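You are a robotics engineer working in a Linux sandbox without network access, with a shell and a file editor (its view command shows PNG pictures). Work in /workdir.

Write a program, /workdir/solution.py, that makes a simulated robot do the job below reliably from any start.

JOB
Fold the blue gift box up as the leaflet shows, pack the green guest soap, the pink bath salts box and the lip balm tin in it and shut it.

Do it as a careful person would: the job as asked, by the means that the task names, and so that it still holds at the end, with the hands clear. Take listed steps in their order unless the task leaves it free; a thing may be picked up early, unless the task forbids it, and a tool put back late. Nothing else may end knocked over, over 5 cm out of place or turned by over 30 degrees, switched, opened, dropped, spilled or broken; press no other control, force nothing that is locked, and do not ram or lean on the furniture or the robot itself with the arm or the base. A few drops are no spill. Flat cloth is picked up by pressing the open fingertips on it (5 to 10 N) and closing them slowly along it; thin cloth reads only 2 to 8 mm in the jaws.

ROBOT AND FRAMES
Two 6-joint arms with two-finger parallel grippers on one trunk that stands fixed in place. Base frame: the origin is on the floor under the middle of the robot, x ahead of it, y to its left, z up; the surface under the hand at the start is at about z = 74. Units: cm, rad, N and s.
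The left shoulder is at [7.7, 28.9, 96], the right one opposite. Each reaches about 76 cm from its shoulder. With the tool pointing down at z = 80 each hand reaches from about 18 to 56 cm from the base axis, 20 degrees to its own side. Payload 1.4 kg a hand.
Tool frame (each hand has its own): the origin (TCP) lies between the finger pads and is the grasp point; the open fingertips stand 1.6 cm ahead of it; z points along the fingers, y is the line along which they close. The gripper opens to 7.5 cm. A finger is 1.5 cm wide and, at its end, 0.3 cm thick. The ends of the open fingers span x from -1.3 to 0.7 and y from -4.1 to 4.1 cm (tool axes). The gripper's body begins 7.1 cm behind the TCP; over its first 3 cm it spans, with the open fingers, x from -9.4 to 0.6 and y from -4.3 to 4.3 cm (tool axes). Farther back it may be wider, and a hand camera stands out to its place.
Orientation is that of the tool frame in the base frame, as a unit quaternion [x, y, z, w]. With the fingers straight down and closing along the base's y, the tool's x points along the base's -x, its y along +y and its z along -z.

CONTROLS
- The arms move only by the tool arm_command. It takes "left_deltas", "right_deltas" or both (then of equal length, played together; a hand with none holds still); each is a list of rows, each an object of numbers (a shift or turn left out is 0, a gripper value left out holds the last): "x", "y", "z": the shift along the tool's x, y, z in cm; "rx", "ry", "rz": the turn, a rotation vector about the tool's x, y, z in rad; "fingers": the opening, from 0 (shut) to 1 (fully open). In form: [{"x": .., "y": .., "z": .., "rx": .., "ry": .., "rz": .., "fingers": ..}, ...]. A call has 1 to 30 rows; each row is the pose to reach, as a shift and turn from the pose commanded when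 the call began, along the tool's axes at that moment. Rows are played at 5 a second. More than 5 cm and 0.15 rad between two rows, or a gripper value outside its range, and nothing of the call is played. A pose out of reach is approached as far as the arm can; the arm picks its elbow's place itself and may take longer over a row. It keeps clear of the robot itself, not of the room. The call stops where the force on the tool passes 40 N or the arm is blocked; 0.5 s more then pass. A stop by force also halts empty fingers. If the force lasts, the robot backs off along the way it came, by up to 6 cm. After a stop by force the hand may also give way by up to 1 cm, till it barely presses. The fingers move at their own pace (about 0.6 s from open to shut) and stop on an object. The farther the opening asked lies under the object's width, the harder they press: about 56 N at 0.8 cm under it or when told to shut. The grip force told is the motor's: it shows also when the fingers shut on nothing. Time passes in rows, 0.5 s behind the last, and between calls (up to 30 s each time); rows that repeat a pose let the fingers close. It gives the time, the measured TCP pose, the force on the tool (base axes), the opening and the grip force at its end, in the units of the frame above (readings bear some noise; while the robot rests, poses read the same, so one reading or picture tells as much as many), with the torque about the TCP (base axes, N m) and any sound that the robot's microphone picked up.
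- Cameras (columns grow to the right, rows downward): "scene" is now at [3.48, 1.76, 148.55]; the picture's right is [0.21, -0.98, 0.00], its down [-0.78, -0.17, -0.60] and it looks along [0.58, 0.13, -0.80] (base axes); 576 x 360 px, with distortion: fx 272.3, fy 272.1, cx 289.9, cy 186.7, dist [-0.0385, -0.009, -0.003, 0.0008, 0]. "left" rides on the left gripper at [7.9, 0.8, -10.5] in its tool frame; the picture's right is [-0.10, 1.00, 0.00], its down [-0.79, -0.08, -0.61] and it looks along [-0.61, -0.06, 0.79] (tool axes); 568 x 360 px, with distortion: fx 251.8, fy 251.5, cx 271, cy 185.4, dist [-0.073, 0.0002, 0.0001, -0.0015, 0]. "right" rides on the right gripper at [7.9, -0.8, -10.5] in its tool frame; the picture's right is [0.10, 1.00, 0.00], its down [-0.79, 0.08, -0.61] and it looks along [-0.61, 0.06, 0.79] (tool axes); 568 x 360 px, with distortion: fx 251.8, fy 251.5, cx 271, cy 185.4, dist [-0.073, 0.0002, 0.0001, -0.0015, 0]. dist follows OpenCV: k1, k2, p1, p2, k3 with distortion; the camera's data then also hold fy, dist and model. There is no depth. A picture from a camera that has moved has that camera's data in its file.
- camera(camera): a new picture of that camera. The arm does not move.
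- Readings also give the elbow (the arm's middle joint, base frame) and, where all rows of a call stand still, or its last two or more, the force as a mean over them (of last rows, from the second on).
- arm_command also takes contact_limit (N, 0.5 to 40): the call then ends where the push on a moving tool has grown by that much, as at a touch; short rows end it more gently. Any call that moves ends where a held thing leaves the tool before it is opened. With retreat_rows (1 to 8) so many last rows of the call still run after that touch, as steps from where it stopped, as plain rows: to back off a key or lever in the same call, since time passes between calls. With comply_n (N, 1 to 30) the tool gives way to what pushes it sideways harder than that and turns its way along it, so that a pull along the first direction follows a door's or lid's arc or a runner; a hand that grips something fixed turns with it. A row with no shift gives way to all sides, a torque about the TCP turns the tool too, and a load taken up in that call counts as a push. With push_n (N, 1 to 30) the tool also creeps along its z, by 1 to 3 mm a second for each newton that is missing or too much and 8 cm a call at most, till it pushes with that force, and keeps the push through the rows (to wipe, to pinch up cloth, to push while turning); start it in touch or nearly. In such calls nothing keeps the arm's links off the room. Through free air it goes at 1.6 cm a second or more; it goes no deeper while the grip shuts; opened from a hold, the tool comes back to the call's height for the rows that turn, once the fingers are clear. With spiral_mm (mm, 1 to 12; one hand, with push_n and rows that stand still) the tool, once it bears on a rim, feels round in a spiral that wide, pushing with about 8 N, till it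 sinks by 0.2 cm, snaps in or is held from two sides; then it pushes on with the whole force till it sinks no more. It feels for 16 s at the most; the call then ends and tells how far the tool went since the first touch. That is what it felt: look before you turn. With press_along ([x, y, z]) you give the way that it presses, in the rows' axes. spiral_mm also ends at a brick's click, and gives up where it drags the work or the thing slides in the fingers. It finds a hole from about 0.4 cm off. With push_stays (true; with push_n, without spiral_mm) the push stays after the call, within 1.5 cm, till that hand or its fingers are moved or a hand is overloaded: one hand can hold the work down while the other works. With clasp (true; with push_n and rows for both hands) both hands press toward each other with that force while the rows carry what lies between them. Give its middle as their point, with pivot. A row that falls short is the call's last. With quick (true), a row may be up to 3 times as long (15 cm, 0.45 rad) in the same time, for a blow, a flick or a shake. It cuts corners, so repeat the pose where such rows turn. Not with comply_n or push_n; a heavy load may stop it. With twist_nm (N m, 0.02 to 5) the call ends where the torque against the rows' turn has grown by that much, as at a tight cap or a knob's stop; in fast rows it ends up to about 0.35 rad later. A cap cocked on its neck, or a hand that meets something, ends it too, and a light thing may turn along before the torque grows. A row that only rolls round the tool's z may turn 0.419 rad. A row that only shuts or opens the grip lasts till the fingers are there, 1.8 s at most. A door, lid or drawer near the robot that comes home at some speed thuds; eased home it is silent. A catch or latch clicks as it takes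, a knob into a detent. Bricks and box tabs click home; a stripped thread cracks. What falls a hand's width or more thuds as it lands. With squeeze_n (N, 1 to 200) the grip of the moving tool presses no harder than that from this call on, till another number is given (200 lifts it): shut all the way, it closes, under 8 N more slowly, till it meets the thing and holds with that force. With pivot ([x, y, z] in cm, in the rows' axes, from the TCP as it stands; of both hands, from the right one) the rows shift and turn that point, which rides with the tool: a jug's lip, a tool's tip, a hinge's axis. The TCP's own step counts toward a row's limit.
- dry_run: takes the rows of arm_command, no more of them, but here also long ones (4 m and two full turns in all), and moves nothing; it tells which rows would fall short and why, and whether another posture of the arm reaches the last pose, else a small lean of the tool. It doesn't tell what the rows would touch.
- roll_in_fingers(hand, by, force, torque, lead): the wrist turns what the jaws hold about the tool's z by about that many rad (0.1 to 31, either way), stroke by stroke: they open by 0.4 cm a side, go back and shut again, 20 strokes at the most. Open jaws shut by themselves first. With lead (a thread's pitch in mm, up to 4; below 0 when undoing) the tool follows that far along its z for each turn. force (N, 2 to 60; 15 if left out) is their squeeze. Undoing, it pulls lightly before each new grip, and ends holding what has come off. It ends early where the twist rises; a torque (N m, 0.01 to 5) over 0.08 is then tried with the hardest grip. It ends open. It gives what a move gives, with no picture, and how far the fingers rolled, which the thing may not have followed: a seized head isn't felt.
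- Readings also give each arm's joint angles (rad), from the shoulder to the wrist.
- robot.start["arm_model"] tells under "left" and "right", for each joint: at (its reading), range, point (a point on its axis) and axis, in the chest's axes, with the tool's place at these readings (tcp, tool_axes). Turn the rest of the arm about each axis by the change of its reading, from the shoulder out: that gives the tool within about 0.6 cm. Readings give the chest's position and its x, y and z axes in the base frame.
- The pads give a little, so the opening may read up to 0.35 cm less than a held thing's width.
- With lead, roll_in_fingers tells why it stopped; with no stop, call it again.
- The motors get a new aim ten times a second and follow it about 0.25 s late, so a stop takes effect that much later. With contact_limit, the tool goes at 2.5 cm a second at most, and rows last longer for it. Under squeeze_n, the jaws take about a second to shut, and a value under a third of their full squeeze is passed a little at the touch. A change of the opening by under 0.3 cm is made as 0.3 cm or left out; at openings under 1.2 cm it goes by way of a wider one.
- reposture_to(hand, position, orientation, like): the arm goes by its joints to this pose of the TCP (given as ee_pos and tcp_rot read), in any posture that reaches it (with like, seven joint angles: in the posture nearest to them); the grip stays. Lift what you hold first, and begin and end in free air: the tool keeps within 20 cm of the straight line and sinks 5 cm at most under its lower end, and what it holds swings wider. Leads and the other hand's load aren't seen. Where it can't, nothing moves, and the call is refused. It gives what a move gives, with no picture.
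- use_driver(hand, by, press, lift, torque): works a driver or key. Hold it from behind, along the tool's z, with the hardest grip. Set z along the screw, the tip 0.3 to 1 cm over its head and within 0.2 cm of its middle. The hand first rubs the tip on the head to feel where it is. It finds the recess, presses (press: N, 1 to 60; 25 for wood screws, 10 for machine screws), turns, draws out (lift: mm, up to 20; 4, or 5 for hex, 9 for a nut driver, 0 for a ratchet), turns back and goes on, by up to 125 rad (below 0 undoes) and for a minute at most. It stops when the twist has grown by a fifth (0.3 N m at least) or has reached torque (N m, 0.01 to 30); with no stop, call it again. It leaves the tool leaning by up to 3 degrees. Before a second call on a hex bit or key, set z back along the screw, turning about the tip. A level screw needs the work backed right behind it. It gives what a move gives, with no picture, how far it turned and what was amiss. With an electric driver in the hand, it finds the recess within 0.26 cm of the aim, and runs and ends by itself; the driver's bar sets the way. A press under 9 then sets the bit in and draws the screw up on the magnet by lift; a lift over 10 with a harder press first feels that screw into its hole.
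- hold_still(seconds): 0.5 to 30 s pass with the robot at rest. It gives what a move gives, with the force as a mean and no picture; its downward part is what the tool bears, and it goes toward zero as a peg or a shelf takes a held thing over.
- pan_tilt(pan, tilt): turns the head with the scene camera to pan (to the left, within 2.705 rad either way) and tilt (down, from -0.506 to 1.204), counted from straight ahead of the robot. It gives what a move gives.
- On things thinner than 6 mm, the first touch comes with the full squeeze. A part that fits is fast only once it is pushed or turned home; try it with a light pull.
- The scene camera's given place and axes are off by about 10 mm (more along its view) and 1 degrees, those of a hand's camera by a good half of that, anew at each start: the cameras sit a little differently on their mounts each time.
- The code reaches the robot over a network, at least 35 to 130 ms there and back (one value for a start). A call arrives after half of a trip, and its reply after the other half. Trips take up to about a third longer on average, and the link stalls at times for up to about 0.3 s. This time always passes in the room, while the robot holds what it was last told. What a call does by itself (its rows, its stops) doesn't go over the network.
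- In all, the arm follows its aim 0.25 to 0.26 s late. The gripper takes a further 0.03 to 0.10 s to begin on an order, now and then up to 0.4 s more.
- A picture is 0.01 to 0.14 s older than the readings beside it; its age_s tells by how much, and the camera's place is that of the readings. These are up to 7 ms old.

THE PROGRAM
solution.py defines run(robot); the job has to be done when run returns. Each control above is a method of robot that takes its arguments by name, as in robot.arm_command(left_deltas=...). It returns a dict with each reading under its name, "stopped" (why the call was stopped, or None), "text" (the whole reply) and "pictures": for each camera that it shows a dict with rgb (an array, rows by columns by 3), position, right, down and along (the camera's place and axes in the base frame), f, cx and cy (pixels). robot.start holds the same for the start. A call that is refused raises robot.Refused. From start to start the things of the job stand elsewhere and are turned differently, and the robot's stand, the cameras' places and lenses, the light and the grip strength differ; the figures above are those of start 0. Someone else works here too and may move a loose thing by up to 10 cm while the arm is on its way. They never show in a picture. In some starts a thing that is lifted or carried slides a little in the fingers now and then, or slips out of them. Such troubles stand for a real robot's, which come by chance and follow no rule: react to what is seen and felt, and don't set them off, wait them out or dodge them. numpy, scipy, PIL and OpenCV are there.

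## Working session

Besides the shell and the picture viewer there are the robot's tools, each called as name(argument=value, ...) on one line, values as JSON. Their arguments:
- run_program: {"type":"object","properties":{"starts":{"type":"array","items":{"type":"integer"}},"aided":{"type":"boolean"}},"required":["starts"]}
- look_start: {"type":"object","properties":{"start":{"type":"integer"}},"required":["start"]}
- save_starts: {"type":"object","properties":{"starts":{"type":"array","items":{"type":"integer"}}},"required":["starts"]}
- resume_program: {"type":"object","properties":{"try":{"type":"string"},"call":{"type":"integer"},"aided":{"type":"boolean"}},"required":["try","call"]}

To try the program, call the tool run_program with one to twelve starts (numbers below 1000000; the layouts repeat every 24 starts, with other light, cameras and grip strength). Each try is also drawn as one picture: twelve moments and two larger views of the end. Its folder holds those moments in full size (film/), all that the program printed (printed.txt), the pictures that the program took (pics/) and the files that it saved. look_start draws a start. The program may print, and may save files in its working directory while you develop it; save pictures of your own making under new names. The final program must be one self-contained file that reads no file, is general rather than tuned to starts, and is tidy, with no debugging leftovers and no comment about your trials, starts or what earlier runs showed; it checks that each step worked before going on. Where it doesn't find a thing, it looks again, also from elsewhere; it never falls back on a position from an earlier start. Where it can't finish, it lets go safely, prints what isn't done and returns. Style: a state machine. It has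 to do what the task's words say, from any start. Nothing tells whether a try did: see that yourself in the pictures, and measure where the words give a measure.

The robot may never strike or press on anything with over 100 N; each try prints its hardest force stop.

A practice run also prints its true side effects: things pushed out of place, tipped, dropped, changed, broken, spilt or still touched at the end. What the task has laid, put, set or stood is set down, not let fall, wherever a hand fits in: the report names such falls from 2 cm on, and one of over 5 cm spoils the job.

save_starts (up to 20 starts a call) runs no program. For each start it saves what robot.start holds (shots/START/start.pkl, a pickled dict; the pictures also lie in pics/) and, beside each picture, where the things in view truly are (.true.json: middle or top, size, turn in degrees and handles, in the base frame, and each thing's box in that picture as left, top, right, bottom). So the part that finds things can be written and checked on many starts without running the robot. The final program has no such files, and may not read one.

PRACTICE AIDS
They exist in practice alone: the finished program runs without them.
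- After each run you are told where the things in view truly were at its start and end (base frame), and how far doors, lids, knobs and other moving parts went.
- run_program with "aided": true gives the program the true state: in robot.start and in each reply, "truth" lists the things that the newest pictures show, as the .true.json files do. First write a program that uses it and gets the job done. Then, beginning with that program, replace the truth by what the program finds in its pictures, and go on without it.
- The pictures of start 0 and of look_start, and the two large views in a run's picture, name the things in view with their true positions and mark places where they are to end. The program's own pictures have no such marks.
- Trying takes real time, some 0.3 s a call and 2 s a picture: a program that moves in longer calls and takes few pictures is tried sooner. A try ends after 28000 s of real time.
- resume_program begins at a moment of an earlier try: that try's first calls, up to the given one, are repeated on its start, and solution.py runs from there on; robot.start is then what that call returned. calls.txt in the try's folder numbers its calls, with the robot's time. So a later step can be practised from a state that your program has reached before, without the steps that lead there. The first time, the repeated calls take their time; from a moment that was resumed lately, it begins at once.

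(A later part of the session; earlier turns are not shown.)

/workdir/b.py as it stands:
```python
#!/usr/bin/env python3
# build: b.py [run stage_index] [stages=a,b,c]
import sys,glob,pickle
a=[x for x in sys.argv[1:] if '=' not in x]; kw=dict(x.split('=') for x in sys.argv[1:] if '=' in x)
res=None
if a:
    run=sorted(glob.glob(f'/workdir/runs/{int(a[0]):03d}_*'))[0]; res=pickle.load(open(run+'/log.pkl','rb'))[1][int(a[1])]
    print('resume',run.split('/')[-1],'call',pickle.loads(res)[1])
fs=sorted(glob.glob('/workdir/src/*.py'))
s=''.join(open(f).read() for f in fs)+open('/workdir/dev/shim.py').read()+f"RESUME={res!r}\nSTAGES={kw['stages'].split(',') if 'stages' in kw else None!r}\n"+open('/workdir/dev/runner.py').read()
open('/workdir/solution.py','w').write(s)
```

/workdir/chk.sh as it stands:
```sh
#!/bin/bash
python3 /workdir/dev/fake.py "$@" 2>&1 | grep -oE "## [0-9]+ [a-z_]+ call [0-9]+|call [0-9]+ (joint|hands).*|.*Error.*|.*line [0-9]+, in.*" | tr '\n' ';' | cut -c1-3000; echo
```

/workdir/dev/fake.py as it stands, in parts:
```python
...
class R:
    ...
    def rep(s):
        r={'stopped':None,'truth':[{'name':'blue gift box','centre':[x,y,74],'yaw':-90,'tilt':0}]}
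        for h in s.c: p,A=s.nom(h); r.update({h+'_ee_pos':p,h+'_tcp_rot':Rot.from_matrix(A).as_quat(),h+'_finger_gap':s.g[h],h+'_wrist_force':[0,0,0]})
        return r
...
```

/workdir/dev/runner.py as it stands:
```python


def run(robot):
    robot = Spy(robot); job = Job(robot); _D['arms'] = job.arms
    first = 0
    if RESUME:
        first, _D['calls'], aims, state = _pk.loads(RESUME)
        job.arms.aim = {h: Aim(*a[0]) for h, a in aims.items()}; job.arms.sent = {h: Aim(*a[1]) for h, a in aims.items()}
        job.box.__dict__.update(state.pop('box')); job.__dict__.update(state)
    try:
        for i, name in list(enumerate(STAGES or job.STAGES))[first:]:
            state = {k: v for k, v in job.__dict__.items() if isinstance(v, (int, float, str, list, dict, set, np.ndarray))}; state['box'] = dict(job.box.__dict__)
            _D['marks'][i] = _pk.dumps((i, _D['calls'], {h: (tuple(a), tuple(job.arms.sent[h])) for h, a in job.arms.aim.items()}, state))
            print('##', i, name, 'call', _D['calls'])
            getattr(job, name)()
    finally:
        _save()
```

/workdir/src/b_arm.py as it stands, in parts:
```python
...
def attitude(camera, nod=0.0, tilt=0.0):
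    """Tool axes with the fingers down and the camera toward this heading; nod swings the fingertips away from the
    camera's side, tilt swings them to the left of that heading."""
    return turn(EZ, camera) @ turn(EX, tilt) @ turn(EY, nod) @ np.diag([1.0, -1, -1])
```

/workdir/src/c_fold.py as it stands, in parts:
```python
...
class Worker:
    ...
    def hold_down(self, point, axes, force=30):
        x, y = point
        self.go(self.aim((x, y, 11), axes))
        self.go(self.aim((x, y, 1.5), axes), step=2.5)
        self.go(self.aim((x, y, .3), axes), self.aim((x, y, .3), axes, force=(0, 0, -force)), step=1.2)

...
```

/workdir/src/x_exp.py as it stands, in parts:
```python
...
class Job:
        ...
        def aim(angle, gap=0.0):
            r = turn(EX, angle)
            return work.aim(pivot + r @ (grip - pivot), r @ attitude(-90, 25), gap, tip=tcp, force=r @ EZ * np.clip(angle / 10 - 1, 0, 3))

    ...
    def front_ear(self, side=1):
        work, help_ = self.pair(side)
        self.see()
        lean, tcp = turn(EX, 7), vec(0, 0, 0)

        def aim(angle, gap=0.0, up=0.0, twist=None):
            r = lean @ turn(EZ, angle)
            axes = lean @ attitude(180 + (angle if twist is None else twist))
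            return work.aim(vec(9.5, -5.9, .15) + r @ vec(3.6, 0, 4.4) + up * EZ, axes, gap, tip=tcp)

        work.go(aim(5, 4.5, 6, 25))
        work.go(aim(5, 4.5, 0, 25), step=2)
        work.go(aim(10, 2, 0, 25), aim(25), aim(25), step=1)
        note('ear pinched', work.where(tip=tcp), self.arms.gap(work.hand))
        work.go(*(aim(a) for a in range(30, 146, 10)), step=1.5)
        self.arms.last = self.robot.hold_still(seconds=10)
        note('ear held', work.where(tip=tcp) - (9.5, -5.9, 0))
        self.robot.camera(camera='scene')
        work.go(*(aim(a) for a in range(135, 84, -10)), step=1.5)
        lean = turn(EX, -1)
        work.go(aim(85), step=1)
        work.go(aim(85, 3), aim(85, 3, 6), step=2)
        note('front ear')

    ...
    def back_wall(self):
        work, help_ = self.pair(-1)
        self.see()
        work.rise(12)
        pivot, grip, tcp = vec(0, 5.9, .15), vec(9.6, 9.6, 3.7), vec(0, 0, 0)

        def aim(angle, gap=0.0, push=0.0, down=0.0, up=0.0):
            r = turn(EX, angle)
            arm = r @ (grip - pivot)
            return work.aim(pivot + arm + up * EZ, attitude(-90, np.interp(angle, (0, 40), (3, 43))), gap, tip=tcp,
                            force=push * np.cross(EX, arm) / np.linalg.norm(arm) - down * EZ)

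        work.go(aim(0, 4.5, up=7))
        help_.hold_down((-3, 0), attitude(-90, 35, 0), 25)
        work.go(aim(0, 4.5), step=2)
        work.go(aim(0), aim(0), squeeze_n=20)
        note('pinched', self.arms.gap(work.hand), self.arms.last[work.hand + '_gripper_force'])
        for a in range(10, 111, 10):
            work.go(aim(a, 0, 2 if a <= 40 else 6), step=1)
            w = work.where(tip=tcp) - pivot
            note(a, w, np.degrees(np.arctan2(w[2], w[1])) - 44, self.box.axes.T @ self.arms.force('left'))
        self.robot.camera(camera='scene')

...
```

```bash
cd /workdir; sed -i "s/axes = lean @ attitude(180 + (angle if twist is None else twist))/axes = lean @ attitude(180 + (angle if twist is None else twist), 20)/" src/x_exp.py; sed -i "s/h+'_wrist_force':\[0,0,0\]/h+'_wrist_force':[0,0,0],h+'_gripper_force':0/" dev/fake.py; ./b.py 38 4; ./chk.sh 40.1 12.7
```

```text
resume 038_start9 call 41
## 0 look call 0;## 1 back_ear call 5;## 2 tip_base call 21;call 29 hands 1.9 body body;call 30 hands 2.1 body body;## 3 front_wall call 34;## 4 front_ear call 43;call 44 joint -0.0 right [0.89 0.6  1.57 1.06 1.98 2.06];call 45 joint -0.0 right [0.89 0.71 1.66 0.86 1.98 2.06];call 46 joint 0.01 right [0.88 0.71 1.64 0.87 1.98 2.05];call 47 joint 0.11 right [0.87 0.73 1.6  0.85 1.99 1.94];## 5 inner_wall call 52;## 6 left_side call 65;## 7 right_outer call 105;## 8 back_wall call 118;call 129 hands 1.6 motor j6;call 130 hands 1.5 motor j6;call 131 hands 1.4 motor j6;call 132 hands 1.4 motor j6;call 133 hands 1.3 j6 j6;call 134 hands 0.8 j6 j6;call 135 hands 0.6 j6 j6;call 136 hands 0.5 j6 j6;
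```

```bash
cd /workdir; python3 - <<'E'
s=open('src/x_exp.py').read()
s=s.replace("twist), 20)","twist), 15)").replace("aim(5, 4.5, 6, 25)","aim(5, 5.5, 6, 32)").replace("aim(5, 4.5, 0, 25)","aim(5, 5.5, 0, 32)").replace("aim(10, 2, 0, 25), aim(25), aim(25)","aim(12, 2, 0, 32), aim(32), aim(32)").replace("range(30, 146, 10)","range(40, 146, 10)")
s=s.replace("help_.hold_down((-3, 0), attitude(-90, 35, 0), 25)","help_.hold_down((-2.5, 0), attitude(-90, 30, 12), 25)")
open('src/x_exp.py','w').write(s)
E
./b.py 38 4; ./chk.sh 40.1 12.7
```

```text
resume 038_start9 call 41
## 0 look call 0;## 1 back_ear call 5;## 2 tip_base call 21;call 29 hands 1.9 body body;call 30 hands 2.1 body body;## 3 front_wall call 34;## 4 front_ear call 43;## 5 inner_wall call 52;## 6 left_side call 65;## 7 right_outer call 105;## 8 back_wall call 118;
```

resume_program(try="038_start9", call=41, aided=true)

```text
start 9: the program ran to its end; ended at 365 s after 100 calls; force stops 1, the hardest at 40 N; side effects: gift box left back ear is still touched; picture: runs/039_start9/film.png
truly, at the start (base frame, cm): blue gift box middle [39.8, 12.2, 74.1], turned -88.0 degrees; green guest soap middle [39.4, -25.8, 75.4], turned 126.0 degrees; blue gift box inside top [40.2, 12.2, 74.3], turned -88.0 degrees; pink bath salts box middle [45.7, -21.2, 75.4], turned 126.0 degrees; lip balm tin middle [51.9, -16.6, 75.3], turned 126.0 degrees; blue gift box front wall middle [30.8, 11.8, 74.1], turned to 0.0 degrees (shut 90.0, open 0.0); blue gift box right inner wall middle [40.6, -7.7, 74.1], turned to 0.0 degrees (shut 90.0, open 0.0); wooden gift tray middle [45.7, -21.2, 74.5], turned 126.0 degrees; blue gift box right front ear middle [31.4, -0.3, 74.1], turned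 to -0.0 degrees (shut 90.0, open 0.0); blue gift box left front ear middle [30.4, 23.9, 74.1], turned to -0.0 degrees (shut 90.0, open 0.0); blue gift box right wall top middle [40.5, -4.3, 74.1], turned to 0.0 degrees (shut 90.0, open 0.0); blue gift box right outer wall middle [40.3, -0.8, 74.1], turned to -0.0 degrees (shut 90.0, open 0.0); blue gift box left outer wall middle [39.2, 25.2, 74.1], turned to -0.0 degrees (shut 90.0, open 0.0); blue gift box back wall middle [48.8, 12.6, 74.1], turned to -0.0 degrees (shut 90.0, open 0.0); blue gift box left wall top middle [39.1, 28.7, 74.1], turned to 0.0 degrees (shut 90.0, open 0.0); blue gift box right back ear middle [49.2, 0.5, 74.1], turned to 0.0 degrees (shut 90.0, open 0.0)
truly, at the end (base frame, cm): blue gift box middle [37.2, 13.7, 74.1], turned -95.0 degrees; blue gift box inside top [37.6, 13.7, 74.3], turned -95.0 degrees; pink bath salts box middle [45.7, -21.2, 75.4], turned 126.0 degrees; lip balm tin middle [51.9, -16.6, 75.3], turned 126.0 degrees; blue gift box left back ear middle [44.5, 22.5, 78.1], turned to 92.2 degrees (shut 90.0, open 0.0); blue gift box back wall middle [45.5, 13.0, 76.2], turned to 39.9 degrees (shut 90.0, open 0.0); blue gift box front wall middle [30.8, 14.3, 77.2], turned to 79.7 degrees (shut 90.0, open 0.0); blue gift box left outer wall middle [38.4, 26.7, 74.2], turned to 0.2 degrees (shut 90.0, open 0.0); blue gift box left inner wall middle [38.6, 29.3, 77.9], turned to 4.1 degrees (shut 90.0, open 0.0); blue gift box right back ear middle [42.9, 3.5, 78.1], turned to 84.9 degrees (shut 90.0, open 0.0); blue gift box right front ear middle [32.5, 4.2, 77.6], turned to 81.2 degrees (shut 90.0, open 0.0); blue gift box left lid wing middle [53.3, 23.4, 81.9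], turned to 0.3 degrees (shut 90.0, open 0.0); blue gift box right outer wall middle [36.1, 1.3, 75.9], turned to 34.1 degrees (shut 90.0, open 0.0); blue gift box left front ear middle [34.2, 23.8, 77.6], turned to 83.5 degrees (shut 90.0, open 0.0); blue gift box right inner wall middle [36.1, 1.1, 80.6], turned to 4.1 degrees (shut 90.0, open 0.0); blue gift box right wall top middle [35.9, -1.0, 78.0], turned to 91.6 degrees (shut 90.0, open 0.0)
truly, parts that move: blue gift box front wall turns from 90 (shut) to 0 (open) degrees: 0 at the start, 0 to 143.5 on the way, 79.7 at the end; blue gift box right inner wall turns from 90 (shut) to 0 (open) degrees: 0 at the start, 0 to 16.9 on the way, 4.1 at the end; blue gift box right front ear turns from 90 (shut) to 0 (open) degrees: -0 at the start, -19.9 to 137.1 on the way, 81.2 at the end; blue gift box left front ear turns from 90 (shut) to 0 (open) degrees: -0 at the start, -19.9 to 141.4 on the way, 83.5 at the end; blue gift box right wall top turns from 90 (shut) to 0 (open) degrees: 0 at the start, 0 to 156.3 on the way, 91.6 at the end; blue gift box right outer wall turns from 90 (shut) to 0 (open) degrees: -0 at the start, -0 to 79.2 on the way, 34.1 at the end; blue gift box left outer wall turns from 90 (shut) to 0 (open) degrees: -0 at the start, -0 to 0.6 on the way, 0.2 at the end; blue gift box back wall turns from 90 (shut) to 0 (open) degrees: -0 at the start, -0.3 to 41.8 on the way, 39.9 at the end
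## 4 front_ear call 41
44 ear pinched [12.89 -4.99  4.56] 0.22 Rfe=30 front=80 Lfe=-8 Rbe=86 [(40.1, 12.7, -90.0, 0)]
46 ear held [-2.22  1.71  4.72] Rfe=137 
50 front ear Rfe=81 front=86 
## 5 inner_wall call 50
55 edge 0 -0.11 [-0.1  -0.03]  
56 carried 0.2 57.83 Rin=17 Rtop=41 
61 swept 165.7 3.98 Rin=11 Rtop=156 Rfe=102 
63 inner Rin=5 Rtop=94 Rfe=81 
## 6 left_side call 63
68   STOP stopped in row 19 (right hand): the arm was blocked (hand on something outside); the commanded pose is now the measured one
76 edge 3 -0.14 [-1.54 -0.1 ]  [(40.0, 12.0, -93.0, 0)]
77 carried -1.67 69.7 Lbe=11 [(40.1, 11.6, -94.0, 0)]
82 swept 151.39 4.18 Lbe=149 [(40.2, 11.5, -96.0, 0)]
84 back ear Lbe=89 
87 ear pinched [12.82 -4.7   4.83] 0.22 Lfe=33 front=82 [(40.0, 11.8, -96.0, 0)]
89 ear held [-2.86  1.39  4.76] Lfe=141 [(40.0, 11.6, -95.0, 0)]
93 front ear Lfe=84 front=86 [(39.9, 11.6, -95.0, 0)]
98 edge 0 -0.02 [-0.55 -0.  ]  
99 carried 0.15 60.4 Lin=16 Ltop=43 [(40.0, 11.4, -95.0, 0)]
104 swept 165.37 3.94 Lin=13 Ltop=157 Lfe=104 
106 inner Lin=4 front=84 Ltop=94 Lfe=84 
## 7 right_outer call 106
116   STOP stopped in row 16 (left hand): the force on the tool passed its limit at 40 N (the readings are from after the stop); the commanded pose is now the measured one
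119 edge 3 -0.24 [-1.09 -0.1 ] Rfe=93 front=81 [(40.2, 12.3, -96.0, 0)]
120 carried -0.36 80.11 Rtop=86 Rout=79 Rfe=88 [(40.5, 12.8, -96.0, 0)]
122 outer Rtop=92 Rfe=81 Rout=35 
## 8 back_wall call 122
127   STOP stopped in row 16 (right hand): the arm was blocked (hand on something outside); the commanded pose is now the measured one
129 pinched 0.25 20.8 Lbe=91 [(40.5, 13.0, -97.0, 0)]
130 10 [9.73 2.87 3.77] 8.71 [-0.51  4.87 -1.8 ] back=9 [(40.5, 13.1, -97.0, 0)]
131 20 [9.65 2.12 4.32] 19.91 [ 0.57  5.09 -2.4 ] back=18 [(40.5, 13.1, -96.0, 2)]
132 30 [9.71 1.28 4.61] 30.44 [-0.8   3.74 -2.3 ] back=27 [(40.4, 13.2, -96.0, 2)]
133 40 [9.82 0.37 4.75] 41.57 [-1.58  2.55 -1.1 ] back=36 [(40.3, 13.2, -95.0, 3)]
134 50 [10.36 -0.82  4.63] 56.1 [-1.05  4.21 -1.5 ]  [(39.7, 13.6, -92.0, 2)]
135 60 [10.58 -1.45  4.63] 63.41 [-1.98  4.52 -0.8 ] back=39 [(39.5, 13.7, -91.0, 1)]
136 70 [10.73 -1.97  4.54] 69.46 [-1.39  3.67 -1.2 ]  [(39.2, 13.7, -89.0, 1)]
137 80 [10.   -2.96  4.02] 82.36 [-1.03  0.19  4.3 ]  [(37.2, 13.7, -95.0, 0)]
138 90 [ 9.97 -3.06  3.97] 83.6 [-1.34  1.27  7.3 ]  
139 100 [ 9.99 -3.14  3.96] 84.41 [-0.49  1.76  6.4 ] back=42 
140 110 [10.01 -2.99  3.85] 83.84 [-1.39 -0.15  9.2 ]
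```

```bash
cd /workdir; ls; ls src dev; wc -l src/*.py dev/*.py; cat b.py; cat src/a_head.py src/b_arm.py
```

```text
b.py
chk.sh
dev
m.py
mont.py
p.sh
pics
runs
shots
solution.py
src
start0
tab.py
dev:
cam.py
fake.py
fitk.py
geo.py
kin.py
lib0.py
lib1.py
runner.py
shim.py
tr.py

src:
a_head.py
b_arm.py
c_fold.py
x_exp.py
   39 src/a_head.py
  142 src/b_arm.py
  112 src/c_fold.py
  146 src/x_exp.py
   13 dev/cam.py
   40 dev/fake.py
   25 dev/fitk.py
   75 dev/geo.py
   26 dev/kin.py
   31 dev/lib0.py
  113 dev/lib1.py
   17 dev/runner.py
   30 dev/shim.py
   28 dev/tr.py
  837 total
#!/usr/bin/env python3
# build: b.py [run stage_index] [stages=a,b,c]
import sys,glob,pickle
a=[x for x in sys.argv[1:] if '=' not in x]; kw=dict(x.split('=') for x in sys.argv[1:] if '=' in x)
res=None
if a:
    run=sorted(glob.glob(f'/workdir/runs/{int(a[0]):03d}_*'))[0]; res=pickle.load(open(run+'/log.pkl','rb'))[1][int(a[1])]
    print('resume',run.split('/')[-1],'call',pickle.loads(res)[1])
fs=sorted(glob.glob('/workdir/src/*.py'))
s=''.join(open(f).read() for f in fs)+open('/workdir/dev/shim.py').read()+f"RESUME={res!r}\nSTAGES={kw['stages'].split(',') if 'stages' in kw else None!r}\n"+open('/workdir/dev/runner.py').read()
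open('/workdir/solution.py','w').write(s)
"""Fold the blue gift box, pack the three gifts in it and shut it.

Box frame: X to the right, Y toward the lid, z up from the table, origin in the middle of the box's floor.
Work on a side is written for the right side and mirrored for the left one (side = +1 or -1).
"""
from collections import namedtuple

import cv2
import numpy as np
from scipy.optimize import least_squares
from scipy.spatial.transform import Rotation

TABLE = 74.0
HAND = {1: 'right', -1: 'left'}
FULL_GAP = 7.5


class Failed(Exception):
    """A step did not work."""


def vec(*parts):
    return np.array(parts, float)


def unit(degrees):
    return vec(np.cos(np.radians(degrees)), np.sin(np.radians(degrees)))


def turn(axis, degrees):
    return Rotation.from_rotvec(np.radians(degrees) * np.asarray(axis, float)).as_matrix()


def wrap(degrees):
    return (degrees + 180) % 360 - 180


EX, EY, EZ = np.eye(3)

# ---------------------------------------------------------------- arms

JOINT_LOW = vec(-2.583, -1.536, 0.45, -1.536, 0.035, -2.059)
JOINT_HIGH = vec(3.019, 2.059, 3.054, 1.536, 3.107, 2.059)
JOINT_STIFFNESS = vec(80, 80, 80, 10, 10, 10)
JOINT_DRAG = vec(3, 7, 5, 4, 4, 4) / 1000  # rad that friction keeps a joint behind its command
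UPPER_ARM, FOREARM, FOREARM_RISE, WRIST, HAND_LENGTH, HAND_OFFSET = 26.4, 24.5, 6.0, 7.4, 16.63, 4.4


def joints_for(hand, place, axes):
    """Joint angles that put the TCP at this pose, or None if it is too far."""
    s = 1 if hand == 'left' else -1
    wrist = place - HAND_LENGTH * axes[:, 2] - HAND_OFFSET * axes[:, 0] - vec(6, 30 * s, 96)
    swing = np.arctan2(wrist[1], wrist[0])
    local = turn(EZ, -np.degrees(swing)) @ axes
    yaw, pitch = np.arcsin(np.clip(local[1, 2], -1, 1)), np.arctan2(-local[2, 2], local[0, 2])
    out, up = np.hypot(*wrist[:2]) - 2 - WRIST * np.cos(pitch), wrist[2] + WRIST * np.sin(pitch)
    span, lower = np.hypot(out, up), np.hypot(FOREARM, FOREARM_RISE)
    if span > UPPER_ARM + lower:
        return None
    first = np.arctan2(up, out) + np.arccos(min(1, (UPPER_ARM ** 2 + span ** 2 - lower ** 2) / (2 * UPPER_ARM * span)))
    second = np.arctan2(up - UPPER_ARM * np.sin(first), out - UPPER_ARM * np.cos(first))
    second -= np.arctan2(FOREARM_RISE, FOREARM)
    rest = (turn(EY, np.degrees(pitch)) @ turn(EZ, np.degrees(yaw))).T @ local
    roll = np.arctan2(rest[2, 1], rest[1, 1])
    return vec(-s * swing, np.pi / 2 - first, first - second, pitch + second, np.pi / 2 + s * yaw, -s * roll)


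def arm_shape(hand, q):
    """The TCP's place and axes at these joint angles, and each joint's place and axis."""
    s = 1 if hand == 'left' else -1
    plane, root = turn(EZ, np.degrees(-s * q[0])), vec(6, 30 * s, 96)
    first, second = np.pi / 2 - q[1], np.pi / 2 - q[1] - q[2]
    pitch = q[3] - second

    def along(slope):
        return plane @ vec(np.cos(slope), 0, np.sin(slope))

    shoulder = root + 2 * along(0)
    elbow = shoulder + UPPER_ARM * along(first)
    knuckle = elbow + FOREARM * along(second) + FOREARM_RISE * along(second + np.pi / 2)
    wrist = knuckle + WRIST * along(-pitch)
    pitched = plane @ turn(EY, np.degrees(pitch))
    yawed = pitched @ turn(EZ, np.degrees(s * (q[4] - np.pi / 2)))
    axes = yawed @ turn(EX, np.degrees(-s * q[5])) @ turn(EY, 90)
    place = wrist + HAND_LENGTH * axes[:, 2] + HAND_OFFSET * axes[:, 0]
    spins = [-s * EZ, plane[:, 1], plane[:, 1], plane[:, 1], s * pitched[:, 2], -s * yawed[:, 0]]
    return place, axes, np.array([root, shoulder, elbow, knuckle, wrist, wrist]), np.array(spins)


def joint_room(hand, place, axes):
    """How far (rad) the nearest joint is from its end at this pose; below 0 it is out of reach."""
    q = joints_for(hand, place, axes)
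    return -9.0 if q is None else min((q - JOINT_LOW).min(), (JOINT_HIGH - q).min())


def under_load(hand, place, axes, force, at):
    """The pose to command so that the soft arm rests at this pose while its point `at` pushes with `force`."""
    q = joints_for(hand, place, axes)
    if q is None or not np.any(force):
        return place, axes
    _, _, points, spins = arm_shape(hand, q)
    torque = np.cross(spins, (at - points) / 100) @ force
    return arm_shape(hand, q + torque / JOINT_STIFFNESS)[:2]


Aim = namedtuple('Aim', 'place axes gap')


class Arms:
    """Moves both arms by poses in the base frame and keeps track of what was last commanded."""

    def __init__(self, robot):
        self.robot, self.last = robot, robot.start
        self.aim = {hand: Aim(*self.pose(hand), self.gap(hand)) for hand in HAND.values()}
        self.sent = dict(self.aim)
        self.lead = {hand: np.zeros(6) for hand in HAND.values()}

    def pose(self, hand):
        return np.array(self.last[hand + '_ee_pos'], float), Rotation.from_quat(self.last[hand + '_tcp_rot']).as_matrix()

    def gap(self, hand):
        return float(self.last[hand + '_finger_gap'])

    def force(self, hand):
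        return np.array(self.last[hand + '_wrist_force'], float)

    def steps(self, hand, aims, step):
        """The aims with so many poses between them that no row is longer than step."""
        rows, before = [], self.aim[hand]
        for aim in aims:
            spin = Rotation.from_matrix(before.axes.T @ aim.axes).as_rotvec()
            count = int(max(np.linalg.norm(aim.place - before.place) / step, np.linalg.norm(spin) / min(.1, step / 12))) + 1
            for part in np.arange(1, count + 1) / count:
                rows.append(Aim(before.place + part * (aim.place - before.place),
                                before.axes @ Rotation.from_rotvec(part * spin).as_matrix(),
                                before.gap + part * (aim.gap - before.gap)))
            before = aim
        return rows

    def move(self, paths, step=4.0, **options):
        """Plays {hand: [aims]}; tells whether the moves ran to their end."""
        rows = {hand: self.steps(hand, aims, step) for hand, aims in paths.items()}
        count = max(map(len, rows.values()))
        for first in range(0, count, 30):
            deltas = {}
            for hand, aims in rows.items():
                part = [self.ahead(hand, aims[min(i, len(aims) - 1)]) for i in range(first, min(count, first + 30))]
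                deltas[hand + '_deltas'] = [self.row(self.sent[hand], aim) for aim in part]
                self.sent[hand] = part[-1]
            self.last = self.robot.arm_command(**deltas, **options)
            short = [hand for hand in HAND.values()
                     if self.last['stopped'] or any(key.startswith(hand + ' hand out of reach') for key in self.last)]
            for hand in short:
                self.aim[hand] = self.sent[hand] = Aim(*self.pose(hand), self.aim[hand].gap)
            if short:
                return False
        return True

    def ahead(self, hand, aim):
        """Takes the aim as the next one and gives the pose to send: each joint a little ahead, against its friction."""
        before, q = joints_for(hand, *self.aim[hand][:2]), joints_for(hand, *aim[:2])
        self.aim[hand] = aim
        if before is None or q is None:
            return aim
        self.lead[hand] = np.clip(self.lead[hand] + 1.5 * (q - before), -JOINT_DRAG, JOINT_DRAG)
        return Aim(*arm_shape(hand, q + self.lead[hand])[:2], aim.gap)

    @staticmethod
    def row(start, aim):
        shift = start.axes.T @ (aim.place - start.place)
        spin = Rotation.from_matrix(start.axes.T @ aim.axes).as_rotvec()
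        values = (*shift, *spin, np.clip(aim.gap / FULL_GAP, 0, 1))
        return dict(zip(('x', 'y', 'z', 'rx', 'ry', 'rz', 'fingers'), map(float, values)))


def attitude(camera, nod=0.0, tilt=0.0):
    """Tool axes with the fingers down and the camera toward this heading; nod swings the fingertips away from the
    camera's side, tilt swings them to the left of that heading."""
    return turn(EZ, camera) @ turn(EX, tilt) @ turn(EY, nod) @ np.diag([1.0, -1, -1])
```

```bash
cd /workdir; cat src/c_fold.py src/x_exp.py; cat dev/shim.py dev/runner.py
```

```text
# ---------------------------------------------------------------- working on the card


class Worker:
    """One hand at work in the box's frame, mirrored for the left side."""

    def __init__(self, arms, box, hand, side):
        self.arms, self.box, self.hand = arms, box, hand
        self.mirror = np.diag([side, 1.0, 1.0])
        self.flip = np.diag([1.0, side, 1.0])

    def aim(self, point, axes, gap=0.0, finger=0, force=(0, 0, 0), tip=None):
        """The aim that puts a fingertip (finger -1, 1, or 0 for the middle) on the point, pushing with the force."""
        frame = self.box.axes @ self.mirror
        at = self.box.origin + frame @ vec(*point)
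        tool = frame @ axes @ self.flip
        place = at - frame @ axes @ (fingertip(axes, gap, finger) if tip is None else tip)
        return Aim(*under_load(self.hand, place, tool, frame @ vec(*force), at), gap)

    def go(self, *aims, step=4.0, **options):
        return self.arms.move({self.hand: list(aims)}, step, **options)

    def where(self, gap=0.0, finger=0, tip=None):
        """Where that fingertip is now."""
        frame = self.box.axes @ self.mirror
        place, tool = self.arms.pose(self.hand)
        axes = frame.T @ tool @ self.flip
        return frame.T @ (place - self.box.origin) + axes @ (fingertip(axes, gap, finger) if tip is None else tip)

    def rise(self, height, gap=None):
        """Straight up till the TCP is that far over the table."""
        now = self.arms.aim[self.hand]
        place, axes = self.arms.pose(self.hand)
        gap = now.gap if gap is None else gap
        self.go(Aim(place + .5 * EZ, axes, now.gap), Aim(vec(*place[:2], max(place[2] + .5, TABLE + height)), axes, gap))

    def hold_down(self, point, axes, force=30):
        x, y = point
        self.go(self.aim((x, y, 11), axes))
        self.go(self.aim((x, y, 1.5), axes), step=2.5)
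        self.go(self.aim((x, y, .3), axes), self.aim((x, y, .3), axes, force=(0, 0, -force)), step=1.2)

    def lift_edge(self, hinge, outward, length, axes, top, push=5.0):
        """Presses a finger pad against a flat panel's edge and carries the edge up on its arc."""
        out = vec(*outward, 0)
        finger = 1 if axes[:, 1] @ out > 0 else -1

        def aim(place, force=(0, 0)):
            return self.aim(vec(*hinge, 0) + place[0] * out + place[1] * EZ, axes, FULL_GAP, finger,
                            force[0] * out + force[1] * EZ)

        def place():
            at = self.where(FULL_GAP, finger) - vec(*hinge, 0)
            return vec(at @ out, at[2])

        start = length + 1.6
        self.go(aim((start, 10)))
        self.go(aim((start, 1.4)), step=3)
        self.go(aim((start, .1), (0, -4)), step=.6)
        floor = place()[1]
        edge = vec(length, floor)
        self.go(aim((start, floor), (0, -2)), aim(edge, (-push, -2)), step=.6)
        for _ in range(4):
            before, edge = edge, vec(place()[0], floor)
            self.go(aim(edge, (-2, -5)), aim(edge, (-push, -3)), aim(edge, (-push, -1.5)), step=.6)
            if abs(place()[0] - edge[0]) < .15:
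                break
        edge = place()
        pivot = edge - vec(length, 0)
        note('edge', _, floor, edge - (length, 0))
        angle = led = 0
        for _ in range(3):
            arc = np.arange(led, led + top - angle + 8, 3)
            self.go(*(aim(pivot + length * unit(a), -push * unit(.8 * a) + unit(a + 90)) for a in arc), step=.7)
            reach, led = place() - pivot, arc[-1]
            angle = np.degrees(np.arctan2(reach[1], reach[0]))
            note('carried', np.linalg.norm(reach) - length, angle)
            if angle > top - 4:
                break
        clear = [pivot + (length + 1.5) * unit(a) for a in (angle, 30)]
        self.go(aim(pivot + length * unit(angle)), *map(aim, clear), step=1.5)
        return pivot

    def sweep(self, centre, zero, quarter, radius, axes, start, top, push, back=70, behind=.3, first_radius=None, last=None, dwell=0):
        """Pushes a panel round its hinge with the shut fingers, from the direction zero toward quarter and beyond."""
        def aim(angle, loaded):
            c, s = unit(angle)
            along, across = c * zero + s * quarter, c * quarter - s * zero
            force = np.interp(angle, (0, 30, 125, 160), (0, .7 * push, push, last or push)) if loaded else 0
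            far = np.interp(angle, (start, 50), (first_radius or radius, radius))
            return self.aim(centre + far * along - behind * across, axes(angle) if callable(axes) else axes, force=force * across)

        self.go(*(aim(a, True) for a in np.linspace(start, top, int(top - start) // 8 + 1)), step=1)
        if dwell: self.arms.last = self.arms.robot.hold_still(seconds=dwell)
        at = self.where() - centre
        note('swept', np.degrees(np.arctan2(at @ quarter, at @ zero)) % 360, np.hypot(at @ quarter, at @ zero))
        self.go(*(aim(a, False) for a in np.linspace(top, back, 7)), step=1.5)

    def fold_over(self, hinge, outward, length, axes, top, push, radius=4.2, back=70, last=None, dwell=0):
        """Slides the shut fingers under a raised edge and folds the panel over."""
        out, centre = vec(*outward, 0), vec(*hinge, .15)
        self.go(self.aim(centre + (length + 1.5) * out + 4 * EZ, axes))
        self.go(self.aim(centre + (length + 1.5) * out + .3 * EZ, axes), self.aim(centre + (length - .8) * out + .3 * EZ, axes),
                step=.8)
        self.sweep(centre, out, EZ, radius, axes, 8, top, push, back, first_radius=length - 1, last=last, dwell=dwell)


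def fingertip(axes, gap, finger):
    """Tool coordinates of the end of a finger's pad; of a nodding hand, its lower corner."""
    return vec(np.clip(-4 * axes[2, 0], -.5, .5), finger * gap / 2, 1.6)


class Box:
    pass


class Job:
    def __init__(self, robot):
        self.robot, self.arms, self.box = robot, Arms(robot), Box()

    def pair(self, side):
        return Worker(self.arms, self.box, HAND[side], side), Worker(self.arms, self.box, HAND[-side], side)

    def park(self, *hands):
        for hand in hands:
            Worker(self.arms, self.box, hand, 1).rise(14)
        self.arms.move({h: [Aim(vec(24, 40 if h == 'left' else -34, 98), attitude(180), 0)] for h in hands})

    def look(self):
        self.park('left', 'right')
        self.robot.pan_tilt(pan=0.2, tilt=1.1)
        self.box.origin, self.box.axes = true_box(self.robot.camera(camera='scene'))
        note('look')

    def back_ear(self, side=1):
        work, help_ = self.pair(side)
        self.see()
        help_.hold_down((-2, 3), attitude(-90, 10 if side > 0 else 25, 30 if side > 0 else 25), 25)
        shift = work.lift_edge((9.5, 8.4), (1, 0), 5.5, attitude(-90, 20, -15), 40)[0]
        work.fold_over((9.5 + shift, 8.4), (1, 0), 5.5, attitude(-90, 20, -20), 150, 2.2, 4, dwell=10)
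        work.rise(11)
        note('back ear')

    def tip_base(self):
        work, help_ = self.pair(1)
        help_.rise(6)
        help_.hold_down((-2, -8.2), attitude(180, 20, -10), 25)
        pivot, grip, tcp = vec(0, -5.9, .15), vec(9.7, 8.5, 3.4), vec(0, 0, 0)

        def aim(angle, gap=0.0):
            r = turn(EX, angle)
            return work.aim(pivot + r @ (grip - pivot), r @ attitude(-90, 25), gap, tip=tcp, force=r @ EZ * np.clip(angle / 10 - 1, 0, 3))

        work.go(work.aim(grip + 6 * EZ, attitude(-90, 25), 4.5, tip=tcp))
        work.go(aim(0, 4.5), step=2)
        work.go(aim(0), aim(0))
        note('pinched', self.arms.gap('right'))
        work.go(*(aim(a) for a in range(5, 46, 5)), step=1.5)
        note('tipped', work.where(tip=tcp), self.arms.force('right'))
        work.go(*(aim(a) for a in range(40, 19, -5)), step=1.5)
        help_.rise(9)
        note('let go')
        work.go(*(aim(a) for a in range(15, -1, -5)), step=1.5)
        work.go(aim(0, 4), step=1.5)
        work.rise(11)
        note('tipped back')

    def front_wall(self):
        work, help_ = self.pair(1)
        help_.hold_down((-4, 3), attitude(-90, 0, 35), 25)
        work.fold_over((4, -5.9), (0, -1), 6.25, attitude(0, 20, 15), 155, 4.5, 4.5, back=70, last=9, dwell=20)
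        work.rise(11)
        note('front')

    def see(self):
        self.box.origin, self.box.axes = true_box(self.arms.last)

    def front_ear(self, side=1):
        work, help_ = self.pair(side)
        self.see()
        lean, tcp = turn(EX, 7), vec(0, 0, 0)

        def aim(angle, gap=0.0, up=0.0, twist=None):
            r = lean @ turn(EZ, angle)
            axes = lean @ attitude(180 + (angle if twist is None else twist), 15)
            return work.aim(vec(9.5, -5.9, .15) + r @ vec(3.6, 0, 4.4) + up * EZ, axes, gap, tip=tcp)

        work.go(aim(5, 5.5, 6, 32))
        work.go(aim(5, 5.5, 0, 32), step=2)
        work.go(aim(12, 2, 0, 32), aim(32), aim(32), step=1)
        note('ear pinched', work.where(tip=tcp), self.arms.gap(work.hand))
        work.go(*(aim(a) for a in range(40, 146, 10)), step=1.5)
        self.arms.last = self.robot.hold_still(seconds=10)
        note('ear held', work.where(tip=tcp) - (9.5, -5.9, 0))
        self.robot.camera(camera='scene')
        work.go(*(aim(a) for a in range(135, 84, -10)), step=1.5)
        lean = turn(EX, -1)
        work.go(aim(85), step=1)
        work.go(aim(85, 3), aim(85, 3, 6), step=2)
        note('front ear')

    def inner_wall(self, side=1):
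        work, help_ = self.pair(side)
        self.see()
        shift = work.lift_edge((16.5, 0), (1, 0), 6.4, attitude(-90, 10, -15), 58)[0]
        work.fold_over((16.5 + shift, 0), (1, 0), 6.4, attitude(-90, 10, -20), 170, 3, back=80, dwell=15)
        work.rise(11)
        note('inner')

    def outer_wall(self, side=1):
        work, help_ = self.pair(side)
        self.see()
        work.lift_edge((9.83, 0), (1, 0), 6.6, attitude(-90, 20, -20), 60)
        work.rise(14)
        note('outer')
        self.robot.camera(camera='scene')

    def left_side(self):
        self.pair(1)[1].rise(12)
        self.arms.move({'left': [self.pair(-1)[0].aim((20, 4, 14), attitude(-90, 20, -15))]})
        self.back_ear(-1)
        self.front_ear(-1)
        self.inner_wall(-1)

    def right_outer(self):
        work, help_ = self.pair(1)
        self.see()
        work.rise(12)
        work.go(work.aim((20, 0, 14), attitude(-90, 20, -20)))
        help_.hold_down((-2, 2), attitude(-90, 25, 22), 25)
        work.lift_edge((9.83, 0), (1, 0), 6.6, attitude(-90, 20, -20), 70)
        work.rise(14)
        note('outer')

    def back_wall(self):
        work, help_ = self.pair(-1)
        self.see()
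        work.rise(12)
        pivot, grip, tcp = vec(0, 5.9, .15), vec(9.6, 9.6, 3.7), vec(0, 0, 0)

        def aim(angle, gap=0.0, push=0.0, down=0.0, up=0.0):
            r = turn(EX, angle)
            arm = r @ (grip - pivot)
            return work.aim(pivot + arm + up * EZ, attitude(-90, np.interp(angle, (0, 40), (3, 43))), gap, tip=tcp,
                            force=push * np.cross(EX, arm) / np.linalg.norm(arm) - down * EZ)

        work.go(aim(0, 4.5, up=7))
        help_.hold_down((-2.5, 0), attitude(-90, 30, 12), 25)
        work.go(aim(0, 4.5), step=2)
        work.go(aim(0), aim(0), squeeze_n=20)
        note('pinched', self.arms.gap(work.hand), self.arms.last[work.hand + '_gripper_force'])
        for a in range(10, 111, 10):
            work.go(aim(a, 0, 2 if a <= 40 else 6), step=1)
            w = work.where(tip=tcp) - pivot
            note(a, w, np.degrees(np.arctan2(w[2], w[1])) - 44, self.box.axes.T @ self.arms.force('left'))
        self.robot.camera(camera='scene')

    STAGES = ['look', 'back_ear', 'tip_base', 'front_wall', 'front_ear', 'inner_wall', 'left_side', 'right_outer', 'back_wall']
# ---- development only
import pickle as _pk
np.set_printoptions(precision=2, suppress=True, linewidth=200)
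_D = dict(calls=0, log=[], arms=None, marks={})
def _short(n):
    n=n.replace('blue gift box ','').replace('right ','R').replace('left ','L')
    for a,b in(('front ear','fe'),('back ear','be'),('outer wall','out'),('wall top','top'),('inner wall','in'),('lid wing','wing'),('front wall','front'),('back wall','back'),('tuck flap','tuck')): n=n.replace(a,b)
    return n
def _angles(r): return {_short(t['name']):t['now'] for t in r.get('truth',[]) if 'now' in t}
def note(*a):
    r=_D.get('last',{}); now=_angles(r); old=_D.setdefault('seen',{})
    ch={k:round(v) for k,v in now.items() if abs(v-old.get(k,0))>2}; old.update({k:now[k] for k in ch})
    b=[(*t['centre'][:2],t['yaw'],t['tilt']) for t in r.get('truth',[]) if t['name']=='blue gift box']
    mv=b if b!=_D.get('b') else ''; _D['b']=b
    print(_D['calls'],*[round(float(x),2) if isinstance(x,(float,np.floating)) else x for x in a],' '.join(f'{k}={v}' for k,v in ch.items()),mv)
class Spy:
    def __init__(s,r): s._r=r; s.start=r.start; s.Refused=r.Refused; _D['last']=r.start; s._keys=set(r.start)
    def __getattr__(s,n):
        def f(**k):
            r=getattr(s._r,n)(**k); _D['calls']+=1; _D['last']=r
            for key in r:
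                if key not in s._keys and 'mean force' not in key and 'joints allow' not in key and key not in('truth','taken','stops so far') and not key.startswith('stopped in'): print(_D['calls'],'  !!',key[:40],str(r[key])[:110])
            if r.get('stopped'): print(_D['calls'],'  STOP',r['stopped'][:200])
            _D['log'].append((_D['calls'],n,{h:tuple(a) for h,a in _D['arms'].aim.items()} if _D['arms'] else None,{k:v for k,v in r.items() if k not in('pictures','text')}))
            return r
        return f
def _save(): _pk.dump((_D['log'],_D['marks']),open('log.pkl','wb'))
def true_box(r):
    t=[t for t in r['truth'] if t['name']=='blue gift box'][0]
    return vec(t['centre'][0],t['centre'][1],TABLE),turn(EZ,t['yaw'])


def run(robot):
    robot = Spy(robot); job = Job(robot); _D['arms'] = job.arms
    first = 0
    if RESUME:
        first, _D['calls'], aims, state = _pk.loads(RESUME)
        job.arms.aim = {h: Aim(*a[0]) for h, a in aims.items()}; job.arms.sent = {h: Aim(*a[1]) for h, a in aims.items()}
        job.box.__dict__.update(state.pop('box')); job.__dict__.update(state)
    try:
        for i, name in list(enumerate(STAGES or job.STAGES))[first:]:
            state = {k: v for k, v in job.__dict__.items() if isinstance(v, (int, float, str, list, dict, set, np.ndarray))}; state['box'] = dict(job.box.__dict__)
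            _D['marks'][i] = _pk.dumps((i, _D['calls'], {h: (tuple(a), tuple(job.arms.sent[h])) for h, a in job.arms.aim.items()}, state))
            print('##', i, name, 'call', _D['calls'])
            getattr(job, name)()
    finally:
        _save()
```

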